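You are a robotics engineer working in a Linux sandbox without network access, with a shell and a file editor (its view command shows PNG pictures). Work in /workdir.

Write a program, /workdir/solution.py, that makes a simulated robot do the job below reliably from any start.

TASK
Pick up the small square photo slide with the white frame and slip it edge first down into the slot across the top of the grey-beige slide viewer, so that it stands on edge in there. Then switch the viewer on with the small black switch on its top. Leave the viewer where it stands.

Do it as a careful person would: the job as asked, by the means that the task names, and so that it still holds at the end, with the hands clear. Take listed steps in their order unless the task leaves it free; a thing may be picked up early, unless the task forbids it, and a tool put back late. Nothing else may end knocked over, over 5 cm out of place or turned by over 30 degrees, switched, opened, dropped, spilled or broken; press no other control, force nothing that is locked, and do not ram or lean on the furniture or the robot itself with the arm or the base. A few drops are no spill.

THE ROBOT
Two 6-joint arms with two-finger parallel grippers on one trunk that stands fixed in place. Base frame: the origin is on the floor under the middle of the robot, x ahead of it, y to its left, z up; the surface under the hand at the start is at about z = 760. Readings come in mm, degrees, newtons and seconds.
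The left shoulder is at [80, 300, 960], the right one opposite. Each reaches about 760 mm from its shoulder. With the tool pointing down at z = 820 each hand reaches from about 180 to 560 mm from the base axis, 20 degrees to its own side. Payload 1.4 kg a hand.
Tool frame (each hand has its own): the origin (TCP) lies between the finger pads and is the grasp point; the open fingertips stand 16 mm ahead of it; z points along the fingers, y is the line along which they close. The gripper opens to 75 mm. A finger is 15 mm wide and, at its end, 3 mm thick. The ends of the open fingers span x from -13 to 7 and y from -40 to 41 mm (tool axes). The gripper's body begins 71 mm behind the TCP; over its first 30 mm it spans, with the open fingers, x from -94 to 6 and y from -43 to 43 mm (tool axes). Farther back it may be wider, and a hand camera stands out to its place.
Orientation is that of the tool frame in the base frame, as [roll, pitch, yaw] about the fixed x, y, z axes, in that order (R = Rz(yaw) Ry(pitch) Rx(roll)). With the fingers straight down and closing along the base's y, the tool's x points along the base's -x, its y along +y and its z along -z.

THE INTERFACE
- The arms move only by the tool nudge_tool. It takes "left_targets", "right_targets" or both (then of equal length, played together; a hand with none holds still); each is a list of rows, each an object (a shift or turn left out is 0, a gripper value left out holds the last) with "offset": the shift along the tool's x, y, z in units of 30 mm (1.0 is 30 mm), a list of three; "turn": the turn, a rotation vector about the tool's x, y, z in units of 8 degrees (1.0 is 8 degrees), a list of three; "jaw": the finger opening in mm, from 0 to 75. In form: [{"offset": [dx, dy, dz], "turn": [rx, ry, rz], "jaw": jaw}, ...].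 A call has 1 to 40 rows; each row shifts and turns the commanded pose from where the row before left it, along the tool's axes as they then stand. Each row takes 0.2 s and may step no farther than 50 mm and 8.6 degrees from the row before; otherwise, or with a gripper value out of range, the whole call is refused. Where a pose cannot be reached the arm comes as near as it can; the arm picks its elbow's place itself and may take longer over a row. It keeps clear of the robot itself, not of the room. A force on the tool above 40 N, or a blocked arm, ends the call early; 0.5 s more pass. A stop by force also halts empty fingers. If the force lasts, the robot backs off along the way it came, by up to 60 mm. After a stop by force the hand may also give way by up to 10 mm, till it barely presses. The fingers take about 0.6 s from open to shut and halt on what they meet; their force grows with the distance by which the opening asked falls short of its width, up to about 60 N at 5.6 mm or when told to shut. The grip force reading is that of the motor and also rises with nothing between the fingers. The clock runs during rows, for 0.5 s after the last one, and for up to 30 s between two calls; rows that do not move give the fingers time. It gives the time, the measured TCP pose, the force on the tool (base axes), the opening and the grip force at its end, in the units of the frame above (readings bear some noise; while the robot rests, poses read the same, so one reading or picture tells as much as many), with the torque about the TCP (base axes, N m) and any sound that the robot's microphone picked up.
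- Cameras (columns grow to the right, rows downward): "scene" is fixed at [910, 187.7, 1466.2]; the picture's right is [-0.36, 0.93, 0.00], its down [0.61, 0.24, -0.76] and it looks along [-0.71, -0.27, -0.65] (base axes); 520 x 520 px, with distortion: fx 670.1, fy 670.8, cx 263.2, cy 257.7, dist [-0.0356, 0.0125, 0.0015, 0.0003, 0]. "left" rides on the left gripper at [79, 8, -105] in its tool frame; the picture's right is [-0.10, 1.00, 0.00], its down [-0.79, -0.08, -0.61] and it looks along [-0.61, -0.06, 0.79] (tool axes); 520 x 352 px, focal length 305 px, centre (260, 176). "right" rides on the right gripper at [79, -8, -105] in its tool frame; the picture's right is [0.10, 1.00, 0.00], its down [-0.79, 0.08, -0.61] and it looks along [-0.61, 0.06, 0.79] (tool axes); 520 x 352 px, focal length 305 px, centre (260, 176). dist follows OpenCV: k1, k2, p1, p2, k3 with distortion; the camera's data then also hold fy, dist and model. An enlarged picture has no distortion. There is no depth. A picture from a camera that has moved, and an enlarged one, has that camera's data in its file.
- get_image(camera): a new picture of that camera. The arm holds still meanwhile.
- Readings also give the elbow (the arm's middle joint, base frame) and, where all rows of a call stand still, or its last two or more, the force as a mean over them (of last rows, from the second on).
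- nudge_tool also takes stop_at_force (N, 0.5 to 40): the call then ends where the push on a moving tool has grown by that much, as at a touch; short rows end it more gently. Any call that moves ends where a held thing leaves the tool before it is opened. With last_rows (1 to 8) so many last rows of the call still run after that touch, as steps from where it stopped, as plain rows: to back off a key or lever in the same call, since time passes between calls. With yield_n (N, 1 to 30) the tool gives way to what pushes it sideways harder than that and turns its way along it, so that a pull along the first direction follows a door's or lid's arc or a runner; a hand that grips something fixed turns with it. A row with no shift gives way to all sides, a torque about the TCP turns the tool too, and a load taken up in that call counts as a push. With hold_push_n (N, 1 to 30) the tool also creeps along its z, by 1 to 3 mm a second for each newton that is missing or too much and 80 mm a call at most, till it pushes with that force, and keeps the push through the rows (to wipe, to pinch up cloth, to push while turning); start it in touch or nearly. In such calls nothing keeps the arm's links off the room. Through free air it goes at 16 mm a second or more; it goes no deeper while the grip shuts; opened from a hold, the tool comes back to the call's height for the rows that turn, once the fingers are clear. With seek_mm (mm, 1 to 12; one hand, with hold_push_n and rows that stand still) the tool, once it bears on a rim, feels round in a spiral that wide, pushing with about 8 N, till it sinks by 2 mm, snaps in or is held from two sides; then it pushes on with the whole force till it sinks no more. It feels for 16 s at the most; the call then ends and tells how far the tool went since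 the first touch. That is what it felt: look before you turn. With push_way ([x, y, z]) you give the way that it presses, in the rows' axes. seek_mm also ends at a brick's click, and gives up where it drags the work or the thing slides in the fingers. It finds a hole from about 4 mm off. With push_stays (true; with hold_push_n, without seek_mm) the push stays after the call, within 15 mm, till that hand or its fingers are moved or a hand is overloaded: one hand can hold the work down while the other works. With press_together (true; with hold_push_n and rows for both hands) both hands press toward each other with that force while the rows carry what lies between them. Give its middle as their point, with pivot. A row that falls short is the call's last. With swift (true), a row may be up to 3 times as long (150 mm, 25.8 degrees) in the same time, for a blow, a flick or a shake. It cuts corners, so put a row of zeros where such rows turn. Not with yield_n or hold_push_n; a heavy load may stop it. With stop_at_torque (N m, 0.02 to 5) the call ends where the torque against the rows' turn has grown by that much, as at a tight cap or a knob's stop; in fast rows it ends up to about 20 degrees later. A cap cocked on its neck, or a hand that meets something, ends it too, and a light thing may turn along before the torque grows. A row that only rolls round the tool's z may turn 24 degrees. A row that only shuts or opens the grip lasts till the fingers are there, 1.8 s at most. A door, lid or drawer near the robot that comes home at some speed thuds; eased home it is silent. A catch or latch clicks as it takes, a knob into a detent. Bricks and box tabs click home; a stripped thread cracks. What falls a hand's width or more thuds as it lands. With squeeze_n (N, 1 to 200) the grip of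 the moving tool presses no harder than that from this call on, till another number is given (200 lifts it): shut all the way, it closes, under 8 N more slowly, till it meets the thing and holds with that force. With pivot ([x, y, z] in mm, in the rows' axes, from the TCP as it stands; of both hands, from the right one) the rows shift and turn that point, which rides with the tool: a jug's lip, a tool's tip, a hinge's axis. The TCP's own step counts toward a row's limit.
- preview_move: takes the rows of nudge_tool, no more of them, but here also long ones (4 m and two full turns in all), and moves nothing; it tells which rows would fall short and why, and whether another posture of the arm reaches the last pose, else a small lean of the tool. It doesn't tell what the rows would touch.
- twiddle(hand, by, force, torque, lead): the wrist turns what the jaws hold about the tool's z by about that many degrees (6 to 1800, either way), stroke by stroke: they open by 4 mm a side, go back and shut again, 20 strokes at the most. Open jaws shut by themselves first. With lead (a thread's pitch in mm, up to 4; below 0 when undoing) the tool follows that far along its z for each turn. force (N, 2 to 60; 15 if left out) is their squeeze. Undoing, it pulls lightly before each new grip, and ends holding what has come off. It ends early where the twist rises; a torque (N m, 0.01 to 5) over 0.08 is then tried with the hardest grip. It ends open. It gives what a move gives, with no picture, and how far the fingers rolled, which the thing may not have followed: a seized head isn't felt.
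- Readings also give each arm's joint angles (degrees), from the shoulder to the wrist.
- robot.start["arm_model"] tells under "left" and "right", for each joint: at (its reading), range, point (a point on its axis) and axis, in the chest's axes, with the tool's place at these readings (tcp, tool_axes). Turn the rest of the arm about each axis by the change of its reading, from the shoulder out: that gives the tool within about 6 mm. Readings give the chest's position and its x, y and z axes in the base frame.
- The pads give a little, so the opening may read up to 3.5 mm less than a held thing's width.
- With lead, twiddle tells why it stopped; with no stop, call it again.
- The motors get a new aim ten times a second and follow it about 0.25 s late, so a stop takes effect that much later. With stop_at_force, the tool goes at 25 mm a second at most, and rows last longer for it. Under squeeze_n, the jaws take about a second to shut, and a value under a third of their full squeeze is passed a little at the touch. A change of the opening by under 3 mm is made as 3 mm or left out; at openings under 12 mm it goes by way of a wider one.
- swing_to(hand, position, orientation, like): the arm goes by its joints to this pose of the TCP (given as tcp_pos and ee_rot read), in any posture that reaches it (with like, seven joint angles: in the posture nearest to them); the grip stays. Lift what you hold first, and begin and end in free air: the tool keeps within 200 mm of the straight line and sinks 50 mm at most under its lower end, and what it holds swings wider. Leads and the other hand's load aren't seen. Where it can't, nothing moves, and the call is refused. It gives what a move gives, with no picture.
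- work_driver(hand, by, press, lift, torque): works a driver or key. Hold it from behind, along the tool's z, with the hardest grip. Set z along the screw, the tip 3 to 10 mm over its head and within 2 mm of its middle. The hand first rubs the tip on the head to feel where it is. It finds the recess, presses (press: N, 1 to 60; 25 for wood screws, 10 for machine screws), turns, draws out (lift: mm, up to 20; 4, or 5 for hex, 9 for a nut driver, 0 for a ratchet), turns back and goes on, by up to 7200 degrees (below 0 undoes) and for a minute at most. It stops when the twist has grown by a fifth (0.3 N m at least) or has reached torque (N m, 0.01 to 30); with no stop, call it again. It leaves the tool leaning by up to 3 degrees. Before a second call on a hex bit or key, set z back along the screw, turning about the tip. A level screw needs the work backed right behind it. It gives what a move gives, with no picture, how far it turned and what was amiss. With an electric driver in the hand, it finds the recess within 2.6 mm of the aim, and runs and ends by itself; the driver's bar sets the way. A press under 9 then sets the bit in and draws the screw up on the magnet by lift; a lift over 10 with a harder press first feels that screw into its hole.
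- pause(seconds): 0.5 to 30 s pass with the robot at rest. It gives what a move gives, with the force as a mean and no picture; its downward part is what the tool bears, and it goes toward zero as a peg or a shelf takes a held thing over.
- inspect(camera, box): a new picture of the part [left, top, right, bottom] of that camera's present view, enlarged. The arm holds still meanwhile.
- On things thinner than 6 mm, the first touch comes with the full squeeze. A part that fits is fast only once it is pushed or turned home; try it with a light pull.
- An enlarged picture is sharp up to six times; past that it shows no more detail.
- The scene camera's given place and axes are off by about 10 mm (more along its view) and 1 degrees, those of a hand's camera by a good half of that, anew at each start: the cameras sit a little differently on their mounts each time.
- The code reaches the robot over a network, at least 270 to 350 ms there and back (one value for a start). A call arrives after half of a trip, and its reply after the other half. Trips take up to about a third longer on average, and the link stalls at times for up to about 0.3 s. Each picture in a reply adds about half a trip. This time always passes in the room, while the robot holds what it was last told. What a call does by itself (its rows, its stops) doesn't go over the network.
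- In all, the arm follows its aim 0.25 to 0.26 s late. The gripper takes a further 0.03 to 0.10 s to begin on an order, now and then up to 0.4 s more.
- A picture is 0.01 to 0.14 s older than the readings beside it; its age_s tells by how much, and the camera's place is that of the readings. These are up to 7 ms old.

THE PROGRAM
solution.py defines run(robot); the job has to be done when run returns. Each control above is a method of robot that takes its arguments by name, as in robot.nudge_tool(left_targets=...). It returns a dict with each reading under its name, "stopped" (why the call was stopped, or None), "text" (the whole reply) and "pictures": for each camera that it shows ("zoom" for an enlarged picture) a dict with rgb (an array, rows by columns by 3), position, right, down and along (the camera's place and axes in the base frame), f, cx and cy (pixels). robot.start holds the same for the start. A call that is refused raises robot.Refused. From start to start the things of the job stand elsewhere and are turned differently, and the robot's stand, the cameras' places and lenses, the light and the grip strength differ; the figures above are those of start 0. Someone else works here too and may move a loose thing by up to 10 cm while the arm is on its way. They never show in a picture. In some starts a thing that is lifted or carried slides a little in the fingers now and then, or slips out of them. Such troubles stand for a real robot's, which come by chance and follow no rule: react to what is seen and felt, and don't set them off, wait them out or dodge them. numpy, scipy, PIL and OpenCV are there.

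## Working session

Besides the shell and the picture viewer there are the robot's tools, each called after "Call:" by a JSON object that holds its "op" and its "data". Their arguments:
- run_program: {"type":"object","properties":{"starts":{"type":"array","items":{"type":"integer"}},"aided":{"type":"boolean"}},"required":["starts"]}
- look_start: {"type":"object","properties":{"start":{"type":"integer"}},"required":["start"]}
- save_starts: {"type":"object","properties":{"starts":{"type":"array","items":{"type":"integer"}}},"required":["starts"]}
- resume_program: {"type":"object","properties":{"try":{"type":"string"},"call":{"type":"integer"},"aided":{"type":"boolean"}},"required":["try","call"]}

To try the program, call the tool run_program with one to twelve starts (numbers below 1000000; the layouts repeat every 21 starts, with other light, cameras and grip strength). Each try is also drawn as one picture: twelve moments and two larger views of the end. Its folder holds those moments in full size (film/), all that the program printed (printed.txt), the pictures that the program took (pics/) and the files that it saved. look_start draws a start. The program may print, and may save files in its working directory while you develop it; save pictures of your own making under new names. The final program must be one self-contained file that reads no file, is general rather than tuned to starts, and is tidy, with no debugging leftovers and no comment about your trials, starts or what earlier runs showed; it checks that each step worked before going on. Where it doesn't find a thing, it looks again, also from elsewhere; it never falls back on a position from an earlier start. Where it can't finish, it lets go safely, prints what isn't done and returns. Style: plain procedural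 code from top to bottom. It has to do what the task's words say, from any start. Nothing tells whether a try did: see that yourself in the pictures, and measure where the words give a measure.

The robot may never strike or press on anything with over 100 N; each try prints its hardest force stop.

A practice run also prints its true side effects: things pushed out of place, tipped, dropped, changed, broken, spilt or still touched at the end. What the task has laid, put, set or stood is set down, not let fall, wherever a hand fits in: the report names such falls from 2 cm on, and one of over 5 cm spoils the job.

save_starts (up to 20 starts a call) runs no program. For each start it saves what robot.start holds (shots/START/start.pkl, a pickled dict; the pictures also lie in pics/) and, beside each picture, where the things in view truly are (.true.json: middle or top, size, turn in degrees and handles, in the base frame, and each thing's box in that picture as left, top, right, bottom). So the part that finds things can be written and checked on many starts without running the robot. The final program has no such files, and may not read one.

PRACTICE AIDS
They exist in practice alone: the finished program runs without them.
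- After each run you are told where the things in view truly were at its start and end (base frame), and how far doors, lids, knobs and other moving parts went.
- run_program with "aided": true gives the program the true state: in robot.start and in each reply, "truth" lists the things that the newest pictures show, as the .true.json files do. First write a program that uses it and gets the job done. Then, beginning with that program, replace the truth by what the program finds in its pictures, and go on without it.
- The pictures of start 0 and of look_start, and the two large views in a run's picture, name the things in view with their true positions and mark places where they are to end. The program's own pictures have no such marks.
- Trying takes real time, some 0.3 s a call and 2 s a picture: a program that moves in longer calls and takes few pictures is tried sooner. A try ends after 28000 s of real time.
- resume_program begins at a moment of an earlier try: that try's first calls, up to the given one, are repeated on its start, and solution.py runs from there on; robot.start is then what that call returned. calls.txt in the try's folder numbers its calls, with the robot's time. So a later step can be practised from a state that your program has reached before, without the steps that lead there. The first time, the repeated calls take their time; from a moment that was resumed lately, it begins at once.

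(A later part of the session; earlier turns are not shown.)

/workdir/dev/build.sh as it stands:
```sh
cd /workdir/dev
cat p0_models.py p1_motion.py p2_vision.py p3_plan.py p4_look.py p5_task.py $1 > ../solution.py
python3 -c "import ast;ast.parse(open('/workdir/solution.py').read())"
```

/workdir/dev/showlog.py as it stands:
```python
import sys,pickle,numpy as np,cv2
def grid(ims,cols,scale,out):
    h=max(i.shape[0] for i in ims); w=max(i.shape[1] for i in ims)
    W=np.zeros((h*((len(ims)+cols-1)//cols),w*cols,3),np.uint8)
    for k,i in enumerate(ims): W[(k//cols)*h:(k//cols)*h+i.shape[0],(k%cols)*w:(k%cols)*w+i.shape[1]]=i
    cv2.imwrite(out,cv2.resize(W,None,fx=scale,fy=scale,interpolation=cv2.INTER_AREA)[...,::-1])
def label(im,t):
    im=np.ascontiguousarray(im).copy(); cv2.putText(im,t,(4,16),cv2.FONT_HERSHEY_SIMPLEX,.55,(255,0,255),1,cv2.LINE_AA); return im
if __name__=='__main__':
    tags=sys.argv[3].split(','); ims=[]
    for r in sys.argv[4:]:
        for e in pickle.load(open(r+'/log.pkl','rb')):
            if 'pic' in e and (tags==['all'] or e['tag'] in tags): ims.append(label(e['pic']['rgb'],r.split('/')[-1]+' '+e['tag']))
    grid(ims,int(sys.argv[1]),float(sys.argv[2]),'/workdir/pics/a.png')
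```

```bash
cd /workdir; cat dev/p5_task.py; echo ------; cat dev/dbg.py; echo -----; cat dev/showfit.py; echo ----; cat dev/common.py; echo ---; cat dev/t9.py
```

```text
# ---------------------------------------------------------------- the job's steps

def rise(arm):
    """Take the hand straight up out of the things on the table."""
    tool = tool_pose(arm)
    height = headroom(arm, tool, arm["joints"], int(np.clip(TABLE + 125 - tool[2, 3], 0, 110)))
    if height:
        glide(arm, shifted(tool, height * UP), pace=12)


def park(arm, viewer):
    if not arm["parked"]:
        travel(arm, pose([300, 380 * arm["side"], 930], leaning(180, 0)), viewer)
        arm["parked"] = True


def survey(arm, viewer, want_slide=True):
    """Look over the table until the viewer and the lying slide have been seen; None for what wasn't."""
    found, slide = None, None
    for x, y, z, lean in VIEWPOINTS:
        goal = pose([x, y * arm["side"], z], leaning(180, lean))
        if joints_for(arm, goal, arm["home"]) is None:
            continue
        travel(arm, goal, viewer, 75 if arm["held"] is None else None)
        picture = look(arm, hidden=behind_slide(arm))
        seen = find_viewer(arm, picture)
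        if seen is not None:
            found = viewer = seen
        if want_slide and (slide is None or seen is not None):
            lying = find_slide(arm, picture)
            slide = slide if lying is None else lying
        if found is not None and (slide is not None or not want_slide):
            break
    return found, slide


def face_viewer(arm, viewer):
    """Bring an empty hand before the viewer and measure it with that hand's own camera."""
    for lean in (-22, -32):
        goal = viewer @ pose([-75, 0, 155], leaning(180, lean))
        if joints_for(arm, goal, arm["home"]) is not None:
            travel(arm, goal, viewer, 75)
            seen = find_viewer(arm, look(arm))
            if seen is not None:
                return seen
    seen = survey(arm, viewer, want_slide=False)[0]
    if seen is None:
        raise Setback("the viewer was not found")
    return seen


def pick(arm, slide, viewer, lean):
    """Come down on the slide, looking again at each stage, and lift it by two edges."""
    grip, points = grip_for(lean), hand_points(APPROACH_JAW)
    height = top = headroom(arm, slide @ grip, joints_for(arm, slide @ grip, arm["home"]))
    travel(arm, shifted(slide @ grip, top * UP), viewer, APPROACH_JAW)
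    for stage in range(12):
        seen = find_slide(arm, look(arm, square(slide, 6 + height / 4 if stage else 45)), slide if stage else None)
        if seen is None or np.linalg.norm((seen - slide)[:2, 3]) > (12 if stage else 45):
            raise Setback("the slide is not where it was")
        seen = min(quarters(seen), key=lambda side: np.linalg.norm(gap(side, slide)[3:]))
        viewer, slide = seen @ np.linalg.inv(slide) @ viewer, seen
        if room(slide @ grip, viewer, points) < 4:
            raise Setback("the viewer is too near for this grip")
        miss = gap(tool_pose(arm), slide @ grip)
        aligned = np.abs(miss[:2]).max() < 2.5 and np.abs(miss[3:]).max() < 1.5
        if height <= 0 and aligned and miss[2] > -1.0:
            break
        if height <= 6 and aligned:
            height = 0
            glide(arm, shifted(tool_pose(arm), (miss[2] - 4) * UP), pace=4)
        else:
            height = min(top, 30) if height > 30 and not stage else 6
            settle(arm, shifted(slide @ grip, height * UP), within=0.8 + height / 15)
    else:
        raise Setback("the fingers did not come down beside the slide")
    arm["held"] = np.linalg.inv(tool_pose(arm)) @ slide
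    set_jaw(arm, 0, squeeze_n=SQUEEZE)
    check_hold(arm)
    glide(arm, shifted(tool_pose(arm), 15 * UP), pace=5)
    rise(arm)
    check_hold(arm)


def lay_down(arm, viewer):
    """Set the held slide on the table, where and how it can be taken to suit the slot."""
    laid = resting_place(arm, viewer)
    goal = laid @ np.linalg.inv(arm["held"])
    travel(arm, shifted(goal, headroom(arm, goal, joints_for(arm, goal, arm["home"]), 60) * UP), viewer)
    check_hold(arm)
    goal = laid @ np.linalg.inv(arm["held"])
    settle(arm, shifted(goal, 18 * UP), within=2.0)
    for _ in range(8):
        height = arm["read"][2, 3]
        glide(arm, shifted(tool_pose(arm), -5 * UP), pace=3)
        if arm["read"][2, 3] > height - 1.0 and height < goal[2, 3] + 10:
            break
    let_go(arm)
    rise(arm)


def let_go(arm):
    arm["held"] = None
    set_jaw(arm, APPROACH_JAW - 4)


def insert(arm, viewer):
    """Stand the held slide over the slot and lower it in, steering by pictures of both."""
    def tool_at(x, z, tip):
        return viewer @ in_slot(x, z, tip) @ np.linalg.inv(arm["held"])

    travel(arm, tool_at(-45, 105, -22), viewer)
    check_hold(arm)
    try:
        viewer = track_viewer(arm, viewer, [8, 8, 8, 2, 2, 4], 1.0)
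    except Setback:
        viewer = survey(arm, viewer, want_slide=False)[0]
        if viewer is None:
            raise
        travel(arm, tool_at(-45, 105, -22), viewer)
        viewer = track_viewer(arm, viewer, [8, 8, 8, 2, 2, 4], 1.0)
    settle(arm, tool_at(-18, 72, 0), within=2.0)
    check_hold(arm)
    viewer = track_viewer(arm, viewer, [3, 3, 3, 1, 0.6, 1.5], 0.8)
    settle(arm, tool_at(-4, MOUTH + 7, 2), pace=6)
    for _ in range(20):
        check_hold(arm, [corners_of(viewer, *BLOCKS[1][:2])])
        viewer = track_viewer(arm, viewer, [2, 2, 2, 0.5, 0.3, 0.7], 0.5)
        hand = np.linalg.inv(viewer) @ tool_pose(arm)
        slide = hand @ arm["held"]
        lower = square(slide)[:2]
        edge = lower.mean(axis=0)
        lowest = max(FLOOR + 1, edge[2] - carry(hand, TOE)[2] + MOUTH + 3)
        inside = edge[2] < MOUTH - 4 and np.abs(edge[:2]).max() < 4
        aligned = np.abs(lower[:, 0] - AIM).max() < 1.3 and abs(edge[1]) < 1.2
        if inside and edge[2] < lowest + 3:
            break
        if inside:
            glide(arm, tool_at(AIM, max(edge[2] - 9, lowest), 2), pace=4, gain=0.8)
        elif aligned and edge[2] < MOUTH + 6:
            glide(arm, tool_at(AIM, MOUTH - 7, 2), pace=3)
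        else:
            settle(arm, tool_at(AIM, MOUTH + 3.5, 2), pace=4, within=0.8)
    else:
        raise Setback("the slide did not go into the slot")
    let_go(arm)
    glide(arm, shifted(tool_pose(arm), viewer[:3, :3] @ [-20, 0, 30]))
    viewer = track_viewer(arm, viewer, [3, 3, 3, 1, 0.6, 1.5], 0.5)
    if not stands_in_slot(arm, viewer):
        raise Setback("the slide is not seen standing in the slot")
    rise(arm)
    return viewer


def load_viewer(arms):
    """Get the slide into the slot, starting over from a fresh look after each setback."""
    viewer, trouble = None, None
    for _ in range(8):
        arm = arms[0]
        try:
            park(arms[1], viewer)
            found, slide = survey(arm, viewer)
            viewer = viewer if found is None else found
            if found is None or slide is None:
                arms.reverse()
                raise Setback("the viewer was not found" if found is None else "the slide was not found")
            chosen, slide, lean = best_grip(arms, slide, viewer)
            if chosen is not arm:
                park(arm, viewer)
                arms.reverse()
                arm, viewer = chosen, face_viewer(chosen, viewer)
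                slide = viewer @ np.linalg.inv(found) @ slide
            tilt = arm["tilt"]
            pick(arm, slide, viewer, lean)
            if lean in SLOT_LEANS:
                arm["tilt"] = tilt
                return insert(arm, viewer)
            lay_down(arm, viewer)
        except Setback as setback:
            trouble = setback
            print("Starting over:", setback)
            recover(arm, viewer)
    raise Setback(str(trouble))


def recover(arm, viewer):
    """Bring the hand up, and empty, after a setback."""
    if abs(arm["jaw"] - SLIDE + 1) > 2.5:
        arm["held"] = None
    rise(arm)
    if arm["held"] is not None:
        lay_down(arm, viewer)


def switch_on(arms, viewer):
    def press_pose(lean, height):
        axes = leaning(180, lean)
        return viewer @ pose(ROCKER + [-9, 0, 8 + height] - axes @ TOE, axes)

    options = [(arm, lean) for lean in (-20, -30, -40, -50) for arm in arms
               if joints_for(arm, press_pose(lean, 30), arm["home"], margin=15.0) is not None]
    arm, lean = options[0]
    print('switch', arm['hand'], lean)
    if arm is not arms[0]:
        park(arms[0], viewer)
    viewer = face_viewer(arm, viewer)
    travel(arm, press_pose(lean, 30), viewer, 0)
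    viewer = track_viewer(arm, viewer, [4, 4, 4, 1.5, 1.5, 2], 0.8)
    look(arm, corners_of(viewer, ROCKER - [20, 20, 0], ROCKER + [20, 20, 15]))
    settle(arm, press_pose(lean, 6))
    viewer = track_viewer(arm, viewer, [2, 2, 2, 1, 1, 1], 0.5)
    settle(arm, press_pose(lean, 3), within=0.8)
    for step in range(9):
        glide(arm, shifted(tool_pose(arm), -6 * UP), pace=3)
        print(step, carry(np.linalg.inv(viewer) @ tool_pose(arm), TOE), gap(tool_pose(arm), press_pose(lean, 0))[3:], arm['force'], {k: v for k, v in arm['reply'].items() if 'sound' in k}, [l for l in arm['reply']['text'].split('\n') if 'sound' in l.lower() or 'click' in l.lower()])
        if 'click' in arm['reply']['text'] or arm['force'][2] > 28: break
    for step in range(step + 1):
        glide(arm, shifted(tool_pose(arm), 6 * UP), pace=6)
    settle(arm, press_pose(lean, 30), within=3)
    viewer = track_viewer(arm, viewer, [4, 4, 4, 1.5, 1.5, 2], 0.8)
    look(arm, corners_of(viewer, ROCKER - [20, 20, 0], ROCKER + [20, 20, 15]))
    park(arm, viewer)


def run(robot):
    arms = [make_arm(robot, hand) for hand in ("right", "left")]
    for arm in arms:
        calibrate(arm)
    viewer = load_viewer(arms)
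    switch_on(arms, viewer)
------

import pickle, sys, time
np.set_printoptions(precision=1, suppress=True, linewidth=200)
LOG, TRACE = [], []
def T(*a): TRACE.append(' '.join(str(x) for x in a))
def stack():
    f, names = sys._getframe(2), []
    while f:
        if f.f_code.co_name in ('survey','face_viewer','pick','lay_down','insert','switch_on','recover','check_hold','track_viewer','stands_in_slot','press','rocker_is_on'): names.append(f.f_code.co_name)
        f = f.f_back
    return '.'.join(names[::-1])
_look, _fit, _run, _level, _check, _play, _best, _cal = look, fit_edges, run, level_by, check_hold, play, best_grip, calibrate
class Spy:
    def __init__(s, r): s.r = r; s.last = None
    def __getattr__(s, n):
        a = getattr(s.r, n)
        if not callable(a): return a
        def call(**k):
            s.last = a(**k); return s.last
        return call
def TRUE(name):
    for t in LOG[-1]['truth'] or []:
        if t['name'] == name: return t
    return {}
def look(arm, points=None, hidden=()):
    p = _look(arm, points, hidden); r = arm['robot'].last
    LOG.append(dict(tag=stack(), hand=arm['hand'], pic={k: v for k, v in p.items() if k != 'clear'}, mask=np.packbits(np.isnan(p['clear'][..., 0])), read=arm['read'].copy(), tool=tool_pose(arm),
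                    eye=arm['eye'].copy(), jaw=arm['jaw'], joints=arm['joints'], truth=r.get('truth'), fits=[], held=arm['held'], time=arm['reply'].get('time')))
    s, v = TRUE('photo slide'), TRUE('slide viewer')
    T('#%d' % (len(LOG) - 1), LOG[-1]['tag'], 't', LOG[-1]['time'], 'tcp', arm['read'][:3, 3], 'jaw', arm['jaw'], *(('S', s.get('centre'), s.get('tilt'), 'V', v.get('centre')) if r.get('truth') else ()))
    return p
def fit_edges(picture, guess, edges_for, spread):
    r = _fit(picture, guess, edges_for, spread)
    if LOG: LOG[-1]['fits'].append((r[0], edges_for(np.linalg.inv(r[0])[:3, 3]), r[1], r[2], guess, spread))
    return r
def level_by(arm, seen, trust=1.0):
    w = _level(arm, seen, trust); extra = ''
    if arm['held'] is not None:
        rel = np.linalg.inv(w) @ tool_pose(arm) @ arm['held']; extra = 'edge %s rot %s' % (carry(rel, [25, 0, 0]), turn_of(rel[:3, :3] @ STANDING.T))
    T('     ', [round(float(f[2]), 2) for f in LOG[-1]['fits']], w[:3, 3], round(heading_of(w), 1), 'tilt', turn_of(arm['tilt'])[:2], 'trust %.1f' % trust, extra)
    return w
def check_hold(arm, hidden=()):
    old = arm['held']; r = _check(arm, hidden)
    T('     ', [round(float(f[2]), 2) for f in LOG[-1]['fits']], 'held change', gap(np.eye(4), np.linalg.inv(old) @ arm['held']), r)
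    return r
def best_grip(arms, slide, viewer):
    r = _best(arms, slide, viewer); print('grip', r[0]['hand'], round(heading_of(r[1]) % 360), r[2], 'at', slide[:2, 3]); return r
def calibrate(arm):
    old = arm['eye']; _cal(arm); T('eye', arm['hand'], gap(old, arm['eye']))
def run(robot):
    try: _run(Spy(robot))
    finally:
        pickle.dump(LOG, open('log.pkl', 'wb')); open('trace.txt', 'w').write('\n'.join(TRACE) + '\n')
-----
import os; os.chdir('/workdir/dev')
exec(open('common.py').read())
cols,scale,tags=int(sys.argv[1]),float(sys.argv[2]),sys.argv[3].split(','); ims=[]
def want(k,e):
    for t in tags:
        if t=='all' or t==e['tag'] or t==str(k): return True
        if '-' in t and t[0].isdigit() and int(t.split('-')[0])<=k<=int(t.split('-')[1]): return True
for r in sys.argv[4:]:
    for k,e in enumerate(pickle.load(open('/workdir/'+r+'/log.pkl','rb'))):
        if want(k,e):
            o=e['pic']['rgb'].copy()
            best={}
            for f in e['fits']:
                key=len(f[1])>45
                if key not in best or f[2]>best[key][2]: best[key]=f
            for f in best.values():
                for ed in f[1]:
                    for p in project(e['pic'],carry(f[0],ed[:6].reshape(2,3))): cv2.circle(o,tuple(np.int32(np.clip(np.rint(p),-999,999))),1,(0,255,0) if ed[6]<.5 else (0,128,255),-1)
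            ims.append(label(o,r.split('start')[-1]+f" #{k} "+e['tag']+' '+' '.join('%.2f'%f[2] for f in best.values())))
grid(ims,cols,scale,'/workdir/pics/a.png')
----
import pickle,glob,types,sys,time,warnings
for f in ['p0_models','p1_motion','p2_vision','p3_plan','p4_look']: exec(open(f'/workdir/dev/{f}.py').read())
from showlog import grid,label
np.set_printoptions(precision=2,suppress=True,linewidth=200)
def logs(*pats):
  for pat in pats:
    for r in sorted(glob.glob('/workdir/runs/'+pat+'/log.pkl')): yield r.split('/')[-2], pickle.load(open(r,'rb'))
def draw(im,pic,frame,edges,col=(0,255,0)):
    for e in edges:
        a,b=project(pic,carry(frame,e[:6].reshape(2,3)))
        cv2.line(im,tuple(np.int32(np.clip(a,-2000,2000)*16)),tuple(np.int32(np.clip(b,-2000,2000)*16)),col if e[6]<.5 else (0,128,255),1,cv2.LINE_AA,4)
def truth_of(e,name):
    for t in e['truth'] or []:
        if t['name']==name: return t
---
exec(open('common.py').read())
import json
def load(n):
    st=pickle.load(open(f'/workdir/shots/{n}/start.pkl','rb'))
    T={}
    for f in glob.glob(f'/workdir/shots/{n}/pics/*.true.json'):
        for t in json.load(open(f))['things']: T[t['name']]=t
    return types.SimpleNamespace(start=st),T
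if __name__=='__main__':
  for n in range(21):
    rb,T=load(n)
    if 'photo slide' not in T or 'slide viewer' not in T:
        rb,T=load(n+21) if n+21<40 else (rb,T)
        if 'photo slide' not in T or 'slide viewer' not in T: print(n,'?'); continue
    arms=[make_arm(rb,h) for h in('left','right')]
    V=pose(np.array(T['slide viewer']['centre'])*[1,1,0]+[-22,0,760]); S=pose(np.array(T['photo slide']['centre'])*[1,1,0]+[0,0,763],turn([0,0,T['photo slide']['yaw']]))
    t0=time.time()
    o=sorted([(round(c),a['hand'][0],round(h%360),l) for a in arms for c,h,l in grip_options(a,S,V,GOOD_LEANS)])
    o2=sorted([(round(c),a['hand'][0],round(h%360),l) for a in arms for c,h,l in grip_options(a,S,V,OTHER_LEANS)])
    print(n,V[:2,3],S[:2,3],o[:3],'|',o2[:2],round(time.time()-t0,1))
```

```bash
cd /workdir; cat > dev/p0_models.py <<'EOF'
import cv2
import numpy as np
from scipy.spatial.transform import Rotation

UP = np.array([0.0, 0.0, 1.0])
TABLE = 760.0
DEAD_BAND = np.array([0.18, 0.52, 0.22, 0.0, 0.35, 0.0])

SLIDE, THICK, OUTLINE = 50.0, 3.0, 1.0
WINDOWS = [(34.0, 23.0), (23.0, 34.0)]
STANDING = np.array([(0.0, 0.0, -1.0), (0.0, -1.0, 0.0), (-1.0, 0.0, 0.0)])

FLOOR, MOUTH = 22.0, 50.0
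BLOCKS = [((3.5, -50, 0), (78.5, 50, 85.5), 7.5),
          ((-33.5, -50, 0), (-3.5, 50, MOUTH), 3.5),
          ((-3.5, 28, FLOOR), (3.5, 50, MOUTH), 0.0),
          ((-3.5, -50, FLOOR), (3.5, -28, MOUTH), 0.0)]
ROCKER = np.array([47.5, 25.0, 85.0])

FINGER = [(16, -9, 3), (-2, -18, 8), (-32, -46, 21), (-52, -72, 28), (-62, -94, 29), (-71, -94, 29)]
TIP = np.array([5.0, 1.58, 14.0])
HEEL, TOE = np.array([-9.0, 0.0, 16.0]), np.array([6.0, 0.0, 16.0])
HAND_BOXES = [((-94, -75, -101), (6, 75, -71)), ((-75, -32, -250), (-15, 32, -101)),
              ((-130, -35, -220), (-45, 35, -150)), ((6, -28, -122), (96, 28, -88))]

BITE, APPROACH_JAW, SQUEEZE, AIM = 9.0, 66.0, 20.0, 0.0
SLOT_LEANS, OTHER_LEANS = (30, 25), (0, 10, -10, 20, -20, -30)
VIEWPOINTS = [(330, -15, 930, -8), (330, 150, 930, -5), (380, 75, 920, -5), (270, 40, 930, 0),
              (380, 235, 915, -3), (440, 160, 920, -12), (450, 60, 930, -20), (290, 270, 930, 0)]
EOF
sh dev/build.sh dbg.py; python3 -m pyflakes solution.py 2>/dev/null | head; python3 -c "
import solution" && echo ok
```

```text
ok
```

Call:
{"op": "run_program", "data": {"starts": [4,5], "aided": true}}

```text
start 4: the program crashed; ended at 367 s after 268 calls; force stops 0; side effects: none; picture: runs/018_start4/film.png
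truly, at the start (base frame, mm): photo slide middle [384.0, -172.0, 761.0], turned 122.0 degrees; slide viewer switch middle [469.0, 95.0, 849.0], turned to -0.0 degrees (shut 0.0, open 24.0); slide viewer middle [443.0, 70.0, 802.0], turned 90.0 degrees; battery tester button middle [620.0, 380.0, 784.0], slid to -0.0 (shut 0.0, open 2.0); rechargeable battery middle [630.0, 280.0, 767.0], turned -105.0 degrees; rechargeable battery middle [630.0, 320.0, 767.0], turned 90.0 degrees; battery tester middle [640.0, 400.0, 773.0], turned -90.0 degrees; money jar lid middle [699.0, -320.0, 898.0], turned to -0.0 degrees (shut 0.0, open 110.0); coin middle [638.0, -446.0, 761.0], turned -30.0 degrees; tin of metal polish middle [410.0, -590.0, 771.0], turned -90.0 degrees; counting money jar middle [705.0, -320.0, 830.0], turned -90.0 degrees; coin middle [671.0, -410.0, 761.0], turned -30.0 degrees; money jar zero button middle [730.0, -320.0, 909.0], slid to -0.0 (shut 0.0, open 2.0); music box middle [630.0, -630.0, 795.0], turned -90.0 degrees
truly, at the end (base frame, mm): photo slide middle [437.0, 71.0, 807.0], turned -87.0 degrees; slide viewer slot top [439.0, 70.0, 782.0], turned 93.0 degrees; slide viewer switch middle [486.0, 97.0, 849.0], turned to -0.0 degrees (shut 0.0, open 24.0); tin of metal polish middle [410.0, -590.0, 771.0], turned -90.0 degrees; slide viewer middle [461.0, 71.0, 802.0], turned 93.0 degrees; coin middle [590.0, -410.0, 761.0], turned -30.0 degrees; coin middle [595.0, -446.0, 761.0], turned -30.0 degrees; coin middle [585.0, -482.0, 761.0], turned -30.0 degrees; coin middle [630.0, -410.0, 761.0], turned -30.0 degrees; battery tester button middle [620.0, 380.0, 784.0], slid to -0.0 (shut 0.0, open 2.0); rechargeable battery middle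 [630.0, 280.0, 767.0], turned -105.0 degrees; rechargeable battery middle [630.0, 320.0, 767.0], turned 90.0 degrees; coin middle [638.0, -446.0, 761.0], turned -30.0 degrees; coin middle [629.0, -482.0, 761.0], turned -30.0 degrees; battery tester middle [640.0, 400.0, 773.0], turned -90.0 degrees; money jar lid middle [699.0, -320.0, 898.0], turned to -0.0 degrees (shut 0.0, open 110.0)
truly, parts that move: slide viewer switch turns from 0 (shut) to 24 (open) degrees: -0 at the start, -0 to -0 on the way, -0 at the end; battery tester button slides from 0 (shut) to 2 (open) mm: -0 at the start, -0 to -0 on the way, -0 at the end; money jar lid turns from 0 (shut) to 110 (open) degrees: -0 at the start, -0 to -0 on the way, -0 at the end; money jar zero button slides from 0 (shut) to 2 (open) mm: -0 at the start, -0 to -0 on the way, -0 at the end; music box lid turns from 0 (shut) to 95 (open) degrees: -0 at the start, -0 to -0 on the way, -0 at the end
grip right 121 30 at [ 379.9 -166.2]
Starting over: the slide did not go into the slot
grip right 125 30 at [ 389.9 -208.9]
Starting over: the slide is not seen standing in the slot
Starting over: the slide was not found
Starting over: the slide was not found
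Starting over: the slide was not found
Starting over: the slide was not found
Starting over: the slide was not found
Starting over: the slide was not found
Traceback (most recent call last):
  File "solution.py", line 994, in run
    try: _run(Spy(robot))
         ~~~~^^^^^^^^^^^^
  File "solution.py", line 942, in run
    viewer = load_viewer(arms)
  File "solution.py", line 896, in load_viewer
    raise Setback(str(trouble))
<run_path>.Setback: the slide was not found

start 5: the program ran to its end; ended at 158 s after 121 calls; force stops 0; side effects: none; picture: runs/018_start5/film.png
truly, at the start (base frame, mm): photo slide middle [506.0, -199.0, 761.0], turned 56.0 degrees; slide viewer slot top [471.0, 20.0, 782.0], turned 90.0 degrees; slide viewer switch middle [519.0, 45.0, 849.0], turned to -0.0 degrees (shut 0.0, open 24.0); rechargeable battery middle [680.0, 270.0, 767.0], turned 90.0 degrees; slide viewer middle [493.0, 20.0, 802.0], turned 90.0 degrees; rechargeable battery middle [680.0, 230.0, 767.0], turned -105.0 degrees; coin middle [640.0, -460.0, 761.0], turned -30.0 degrees; battery tester middle [690.0, 350.0, 773.0], turned -90.0 degrees; coin middle [645.0, -496.0, 761.0], turned -30.0 degrees; coin middle [680.0, -460.0, 761.0], turned -30.0 degrees; coin middle [635.0, -532.0, 761.0], turned -30.0 degrees; money jar lid middle [749.0, -370.0, 898.0], turned to -0.0 degrees (shut 0.0, open 110.0); tin of metal polish middle [460.0, -640.0, 771.0], turned -90.0 degrees; counting money jar middle [755.0, -370.0, 830.0], turned -90.0 degrees; coin middle [688.0, -496.0, 761.0], turned -30.0 degrees; coin middle [721.0, -460.0, 761.0], turned -30.0 degrees
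truly, at the end (base frame, mm): photo slide middle [473.0, 18.0, 807.0], turned 89.0 degrees; slide viewer slot top [475.0, 21.0, 782.0], turned 89.0 degrees; slide viewer switch middle [522.0, 44.0, 849.0], turned to 24.0 degrees (shut 0.0, open 24.0); tin of metal polish middle [460.0, -640.0, 771.0], turned -90.0 degrees; coin middle [640.0, -460.0, 761.0], turned -30.0 degrees; coin middle [645.0, -496.0, 761.0], turned -30.0 degrees; coin middle [635.0, -532.0, 761.0], turned -30.0 degrees; battery tester middle [690.0, 350.0, 773.0], turned -90.0 degrees; rechargeable battery middle [680.0, 270.0, 767.0], turned 90.0 degrees; coin middle [680.0, -460.0, 761.0], turned -30.0 degrees; slide viewer middle [497.0, 20.0, 802.0], turned 89.0 degrees; rechargeable battery middle [680.0, 230.0, 767.0], turned -105.0 degrees; coin middle [688.0, -496.0, 761.0], turned -30.0 degrees; coin middle [679.0, -532.0, 761.0], turned -30.0 degrees
truly, parts that move: slide viewer switch turns from 0 (shut) to 24 (open) degrees: -0 at the start, -0 to 24 on the way, 24 at the end; money jar lid turns from 0 (shut) to 110 (open) degrees: -0 at the start, -0 to -0 on the way, -0 at the end; battery tester button slides from 0 (shut) to 2 (open) mm: -0 at the start, -0 to -0 on the way, -0 at the end
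grip right 234 0 at [ 486.8 -192.4]
grip right 108 30 at [ 425.7 -201. ]
switch left -20
0 [39.7 25.4 92.9] [ 0.1  0.4 -0.1] [ 2.  -1.9  5.4] {} []
1 [39.2 24.7 92.4] [ 0.2  0.5 -0. ] [-6.9  3.8  3.6] {} []
2 [39.6 25.  92. ] [ 0.3  0.6 -0.1] [-2.8 -0.2  7.9] {} []
3 [39.5 24.9 91.6] [ 0.4  0.9 -0. ] [ 3.  -3.8 11. ] {} []
4 [39.3 24.7 91.1] [ 0.6  1.1 -0. ] [ 0.2 -0.7 12. ] {} []
5 [39.5 24.9 90.8] [ 0.8  1.6 -0. ] [-1.2 -0.1 11.8] {} []
6 [38.8 23.9 87.7] [1.  1.6 0.1] [ 1.  -0.7 13.8] {} ['heard: click']
```

View /workdir/runs/018_start5/film.png

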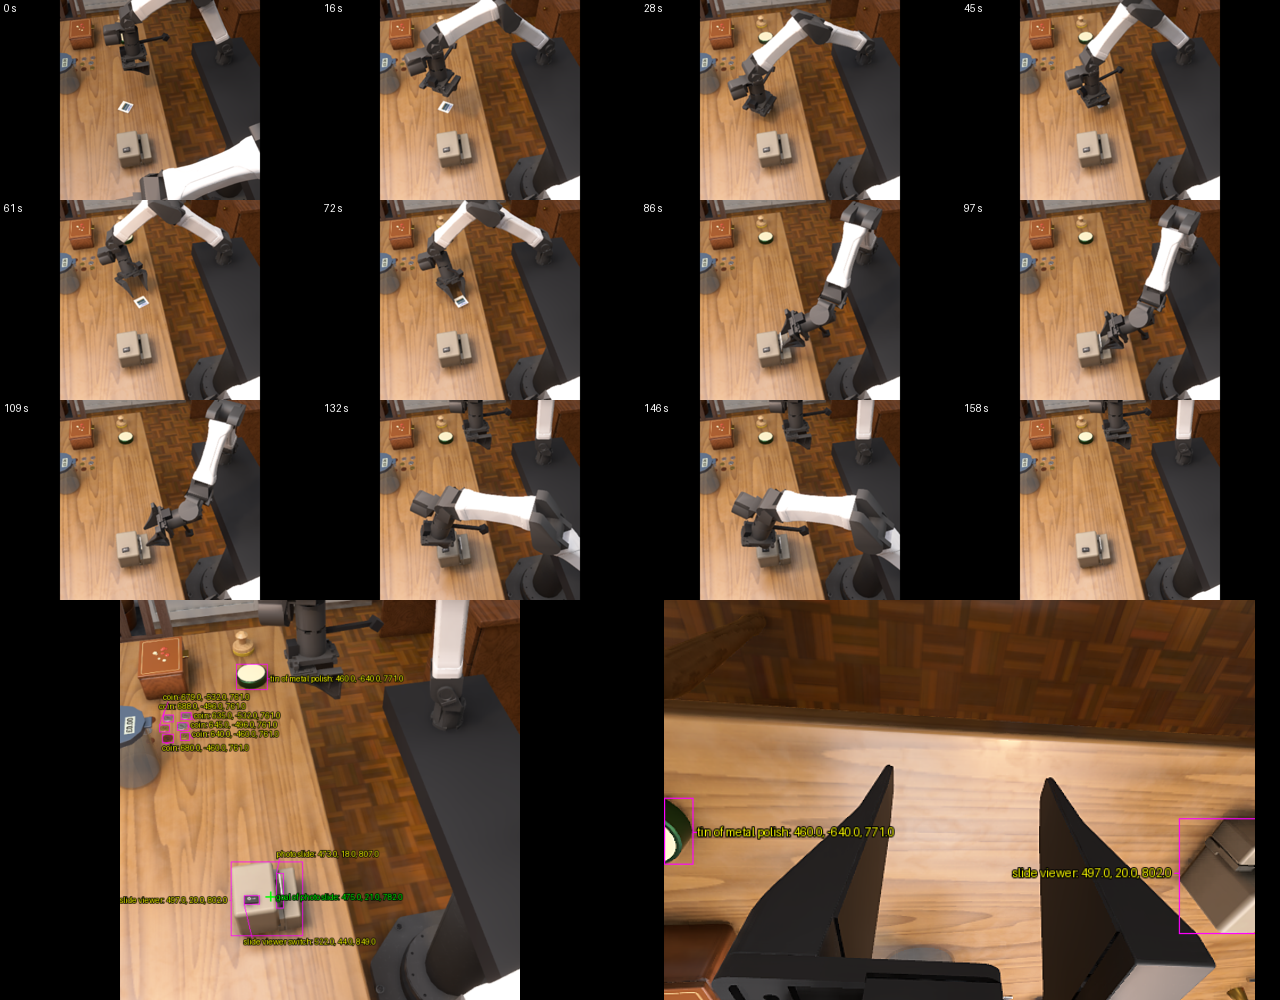

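```bash
cd /workdir; cat runs/018_start5/trace.txt | cut -c1-200
```

```text
eye right [ 2.4 -4.5  1.4 -0.1  0.   0.2]
eye left [-7.   3.1  3.5  0.1  0.  -0.2]
#0 survey t 10.0 tcp [329.   16.2 931.5] jaw 74.9 S [506.0, -199.0, 761.0] 0 V [493.0, 20.0, 802.0]
      [0.85, 0.87, 0.51, 0.48, 0.51] [472.   22.8 763.1] -3.7 tilt [-0.9  1.6] trust 1.0 
      [0.85, 0.87, 0.51, 0.48, 0.51, 1.0] [ 486.8 -192.4  774.8] -36.0 tilt [-1.8  1.9] trust 0.6 
#1 pick t 15.8 tcp [ 482.2 -200.9  895.7] jaw 66.0 S [506.0, -199.0, 761.0] 0 V [493.0, 20.0, 802.0]
      [1.0] [ 505.1 -198.   761.4] 53.3 tilt [-0.7  2.5] trust 0.8 
#2 pick t 20.1 tcp [ 498.4 -206.1  805.3] jaw 66.0 S [506.0, -199.0, 761.0] 0 V [493.0, 20.0, 802.0]
      [1.0] [ 505.6 -195.7  761.6] 53.6 tilt [-0.4  2.5] trust 1.0 
#3 pick t 23.1 tcp [ 500.2 -202.6  781.6] jaw 66.0 S [506.0, -199.0, 761.0] 0 V [493.0, 20.0, 802.0]
      [1.0] [ 505.6 -194.8  762.3] 53.7 tilt [-0.4  2.5] trust 1.0 
#4 pick t 24.9 tcp [ 500.8 -202.   776.5] jaw 66.0 S [506.0, -199.0, 761.0] 0 V [493.0, 20.0, 802.0]
      [1.0] [ 505.5 -194.3  761.9] 53.7 tilt [-0.4  2.6] trust 1.0 
#5 pick.check_hold.check_hold t 28.1 tcp [ 499.6 -201.5  776.4] jaw 49.1 S [506.0, -198.0, 762.0] 0 V [493.0, 20.0, 802.0]
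      [1.0, 0.45] held change [-0.4  0.7  0.4  0.3 -0.1 -0.2] True
#6 pick.check_hold.check_hold t 32.9 tcp [ 497.3 -202.2  885.4] jaw 49.1 S [504.0, -198.0, 869.0] 0 V [493.0, 20.0, 802.0]
      [1.0, 0.45] held change [ 0.1  0.   0.1  0.2 -0.1 -0. ] True
#7 lay_down.check_hold.check_hold t 36.4 tcp [ 430.2 -213.3  839. ] jaw 49.1 S [437.0, -212.0, 823.0] 1 V [493.0, 20.0, 802.0]
      [0.9, 0.48] held change [-0.1 -0.  -0.1 -0.5 -0.4  0.1] True
#8 survey t 52.7 tcp [329.3  17.7 932.6] jaw 74.9 S [438.0, -213.0, 761.0] 0 V [493.0, 20.0, 802.0]
      [0.86, 0.86, 0.51, 0.58, 0.86] [471.5  23.9 764. ] -3.6 tilt [-0.9  1.6] trust 1.0 
      [0.86, 0.86, 0.51, 0.58, 0.86, 1.0] [ 425.7 -201.   777.2] -71.6 tilt [-1.5 -0.2] trust 0.8 
#9 pick t 57.2 tcp [ 431.5 -216.1  906.4] jaw 67.1 S [438.0, -213.0, 761.0] 0 V [493.0, 20.0, 802.0]
      [1.0] [ 437.1 -219.9  760. ] -69.9 tilt [-1.3 -0.2] trust 0.1 
#10 pick t 61.8 tcp [ 442.7 -236.2  805.9] jaw 67.1 S [438.0, -213.0, 761.0] 0 V [493.0, 20.0, 802.0]
      [1.0] [ 437.2 -213.4  758.2] -69.7 tilt [0.8 0.2] trust 0.7 
#11 pick t 64.7 tcp [ 443.8 -227.9  781.6] jaw 67.1 S [438.0, -213.0, 761.0] 0 V [493.0, 20.0, 802.0]
      [1.0] [ 437.6 -213.   758.8] -69.7 tilt [ 1.  -0.6] trust 0.9 
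#12 pick t 66.6 tcp [ 442.3 -227.4  775. ] jaw 66.8 S [438.0, -213.0, 761.0] 0 V [493.0, 20.0, 802.0]
      [1.0] [ 437.4 -212.9  757.9] -69.7 tilt [ 0.5 -0.9] trust 0.9 
#13 pick.check_hold.check_hold t 69.9 tcp [ 443.  -227.1  774.9] jaw 48.9 S [438.0, -212.0, 762.0] 0 V [493.0, 20.0, 802.0]
      [0.38, 0.97] held change [-0.   0.   0.3 -0.7  0.3 -0.1] True
#14 pick.check_hold.check_hold t 74.8 tcp [ 442.8 -227.6  884.9] jaw 48.9 S [438.0, -212.0, 870.0] 0 V [493.0, 20.0, 802.0]
      [0.38, 0.97] held change [-0.   0.   0.1  0.  -0.7  0. ] True
#15 insert.check_hold.check_hold t 80.2 tcp [424.4  24.4 913.8] jaw 48.9 S [434.0, 16.0, 886.0] 67 V [493.0, 20.0, 802.0]
      [0.41, 0.97] held change [0.  0.  0.6 0.6 0.6 0. ] True
#16 insert.track_viewer t 80.2 tcp [424.4  24.4 913.8] jaw 48.9 S [434.0, 16.0, 886.0] 67 V [493.0, 20.0, 802.0]
      [0.83] [475.3  24.8 768.2] -2.3 tilt [-3.2 -0.5] trust 1.0 edge [-50.5  -4.  102.2] rot [-2.2 21.2 -2.1]
#17 insert.check_hold.check_hold t 83.8 tcp [442.1  26.7 879.6] jaw 48.9 S [462.0, 17.0, 852.0] 88 V [493.0, 20.0, 802.0]
      [0.41, 0.97] held change [ 0.  -0.  -0.7 -0.3 -3.4  0.1] True
#18 insert.track_viewer t 83.8 tcp [442.1  26.7 879.6] jaw 48.9 S [462.0, 17.0, 852.0] 88 V [493.0, 20.0, 802.0]
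      [0.86] [468.7  28.9 771.1] -1.8 tilt [-4.   1.2] trust 0.8 edge [-12.3  -3.5  67.7] rot [-1.   4.9 -0.2]
#19 insert.check_hold.check_hold t 87.3 tcp [445.3  28.9 867.4] jaw 48.9 S [468.0, 22.0, 843.0] 95 V [493.0, 20.0, 802.0]
      [0.41, 0.97] held change [-0.   0.   0.  -0.2  0.   0.1] True
#20 insert.track_viewer t 87.3 tcp [445.3  28.9 867.4] jaw 48.9 S [468.0, 22.0, 843.0] 95 V [493.0, 20.0, 802.0]
      [0.82] [466.8  27.3 770. ] -2.2 tilt [-4.1  1.3] trust 0.5 edge [-2.7  1.1 58.6] rot [-0.2 -1.7  0.5]
#21 insert.check_hold.check_hold t 90.6 tcp [448.2  27.8 862.2] jaw 48.9 S [470.0, 22.0, 838.0] 96 V [493.0, 20.0, 802.0]
      [0.38, 0.97] held change [ 0.   0.   0.1  0.1 -0.  -0. ] True
#22 insert.track_viewer t 90.6 tcp [448.2  27.8 862.2] jaw 48.9 S [470.0, 22.0, 838.0] 96 V [493.0, 20.0, 802.0]
      [0.82] [467.9  25.7 769.9] -2.5 tilt [-4.3  1.5] trust 0.5 edge [-0.7  1.7 53.7] rot [ 0.1 -2.2  0.3]
#23 insert.check_hold.check_hold t 92.7 tcp [449.   27.  862.5] jaw 48.9 S [470.0, 22.0, 839.0] 96 V [493.0, 20.0, 802.0]
      [0.38, 0.97] held change [ 0.  -0.   0.   0.  -0.2 -0. ] True
#24 insert.track_viewer t 92.7 tcp [449.   27.  862.5] jaw 48.9 S [470.0, 22.0, 839.0] 96 V [493.0, 20.0, 802.0]
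      [0.83] [468.2  25.3 770. ] -2.6 tilt [-4.3  1.6] trust 0.5 edge [-0.3  1.2 53.8] rot [ 0.  -1.9  0.3]
#25 insert.check_hold.check_hold t 94.7 tcp [449.2  26.4 862.2] jaw 48.9 S [471.0, 21.0, 838.0] 96 V [494.0, 20.0, 802.0]
      [0.38, 1.0] held change [-0.   0.   0.  -0.1  0.   0. ] True
#26 insert.track_viewer t 94.7 tcp [449.2  26.4 862.2] jaw 48.9 S [471.0, 21.0, 838.0] 96 V [494.0, 20.0, 802.0]
      [0.8] [468.4  25.4 770. ] -2.8 tilt [-4.4  1.6] trust 0.5 edge [-0.3  0.4 53.5] rot [ 0.1 -1.9  0.2]
#27 insert.check_hold.check_hold t 97.3 tcp [448.4  25.6 851.4] jaw 48.9 S [470.0, 19.0, 828.0] 95 V [494.0, 20.0, 802.0]
      [0.32, 1.0] held change [ 0.1  0.   0.5  0.2 -0.9 -0. ] True
#28 insert.track_viewer t 97.3 tcp [448.4  25.6 851.4] jaw 48.9 S [470.0, 19.0, 828.0] 95 V [494.0, 20.0, 802.0]
      [0.97] [467.6  25.6 769.7] -2.0 tilt [-4.4  1.7] trust 0.5 edge [-1.5 -0.9 42.8] rot [-0.4 -0.5 -0.9]
#29 insert.check_hold.check_hold t 99.8 tcp [449.1  26.5 843.8] jaw 48.9 S [472.0, 20.0, 820.0] 96 V [494.0, 20.0, 802.0]
      [0.31, 1.0] held change [-0.1 -0.   0.2 -1.2 -2.1  0.2] True
#30 insert.track_viewer t 99.8 tcp [449.1  26.5 843.8] jaw 48.9 S [472.0, 20.0, 820.0] 96 V [494.0, 20.0, 802.0]
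      [0.92] [467.4  26.1 770. ] -2.0 tilt [-4.4  1.6] trust 0.5 edge [-0.9 -0.2 35.4] rot [-0.3  0.4  0.8]
#31 insert.check_hold.check_hold t 102.2 tcp [448.4  26.1 833.6] jaw 48.9 S [472.0, 18.0, 811.0] 96 V [495.0, 20.0, 802.0]
      [0.33, 0.83] held change [-0.1  0.  -0.1  0.4 -1.2 -0.1] True
#32 insert.track_viewer t 102.2 tcp [448.4  26.1 833.6] jaw 48.9 S [472.0, 18.0, 811.0] 96 V [495.0, 20.0, 802.0]
      [0.92] [467.1  27.8 769.2] -2.3 tilt [-4.   1.6] trust 0.5 edge [-0.6 -2.3 26.5] rot [ 0.1 -0.1 -0.2]
#33 insert.track_viewer t 106.8 tcp [430.8  28.5 865.1] jaw 61.9 S [471.0, 18.0, 807.0] 99 V [496.0, 20.0, 802.0]
      [0.84] [469.2  28.2 770.5] -4.1 tilt [-4.3  1.6] trust 0.5 
#34 insert.stands_in_slot t 106.8 tcp [430.8  28.5 865.1] jaw 61.9 S [471.0, 18.0, 807.0] 99 V [496.0, 20.0, 802.0]
#35 switch_on.face_viewer t 117.6 tcp [393.7  35.6 922. ] jaw 74.9 S [471.0, 18.0, 807.0] 99 V [496.0, 20.0, 802.0]
      [0.85, 0.86, 0.63, 0.41, 0.62] [470.8   6.5 765.8] -0.6 tilt [3.6 1.6] trust 1.0 
#36 switch_on.track_viewer t 121.2 tcp [511.9  29.8 906.2] jaw 0.0 S [471.0, 18.0, 807.0] 99 V [496.0, 20.0, 802.0]
      [0.71] [475.6  13.  766.3] -1.5 tilt [4.1 2.1] trust 0.8 
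#37 switch_on t 121.2 tcp [511.9  29.8 906.2] jaw 0.0 S [471.0, 18.0, 807.0] 99 V [496.0, 20.0, 802.0]
#38 switch_on.track_viewer t 127.0 tcp [517.3  35.6 889.2] jaw 0.0 S [471.0, 18.0, 807.0] 99 V [496.0, 20.0, 802.0]
      [0.71] [475.7  12.9 767.4] -1.4 tilt [4.1 2.4] trust 0.5 
#39 switch_on.track_viewer t 153.7 tcp [514.9  36.3 906.7] jaw 0.0 S [473.0, 18.0, 807.0] 99 V [497.0, 20.0, 802.0]
      [0.71] [476.6  12.6 766.8] -1.9 tilt [4.2 2.6] trust 0.8 
#40 switch_on t 153.7 tcp [514.9  36.3 906.7] jaw 0.0 S [473.0, 18.0, 807.0] 99 V [497.0, 20.0, 802.0]
```

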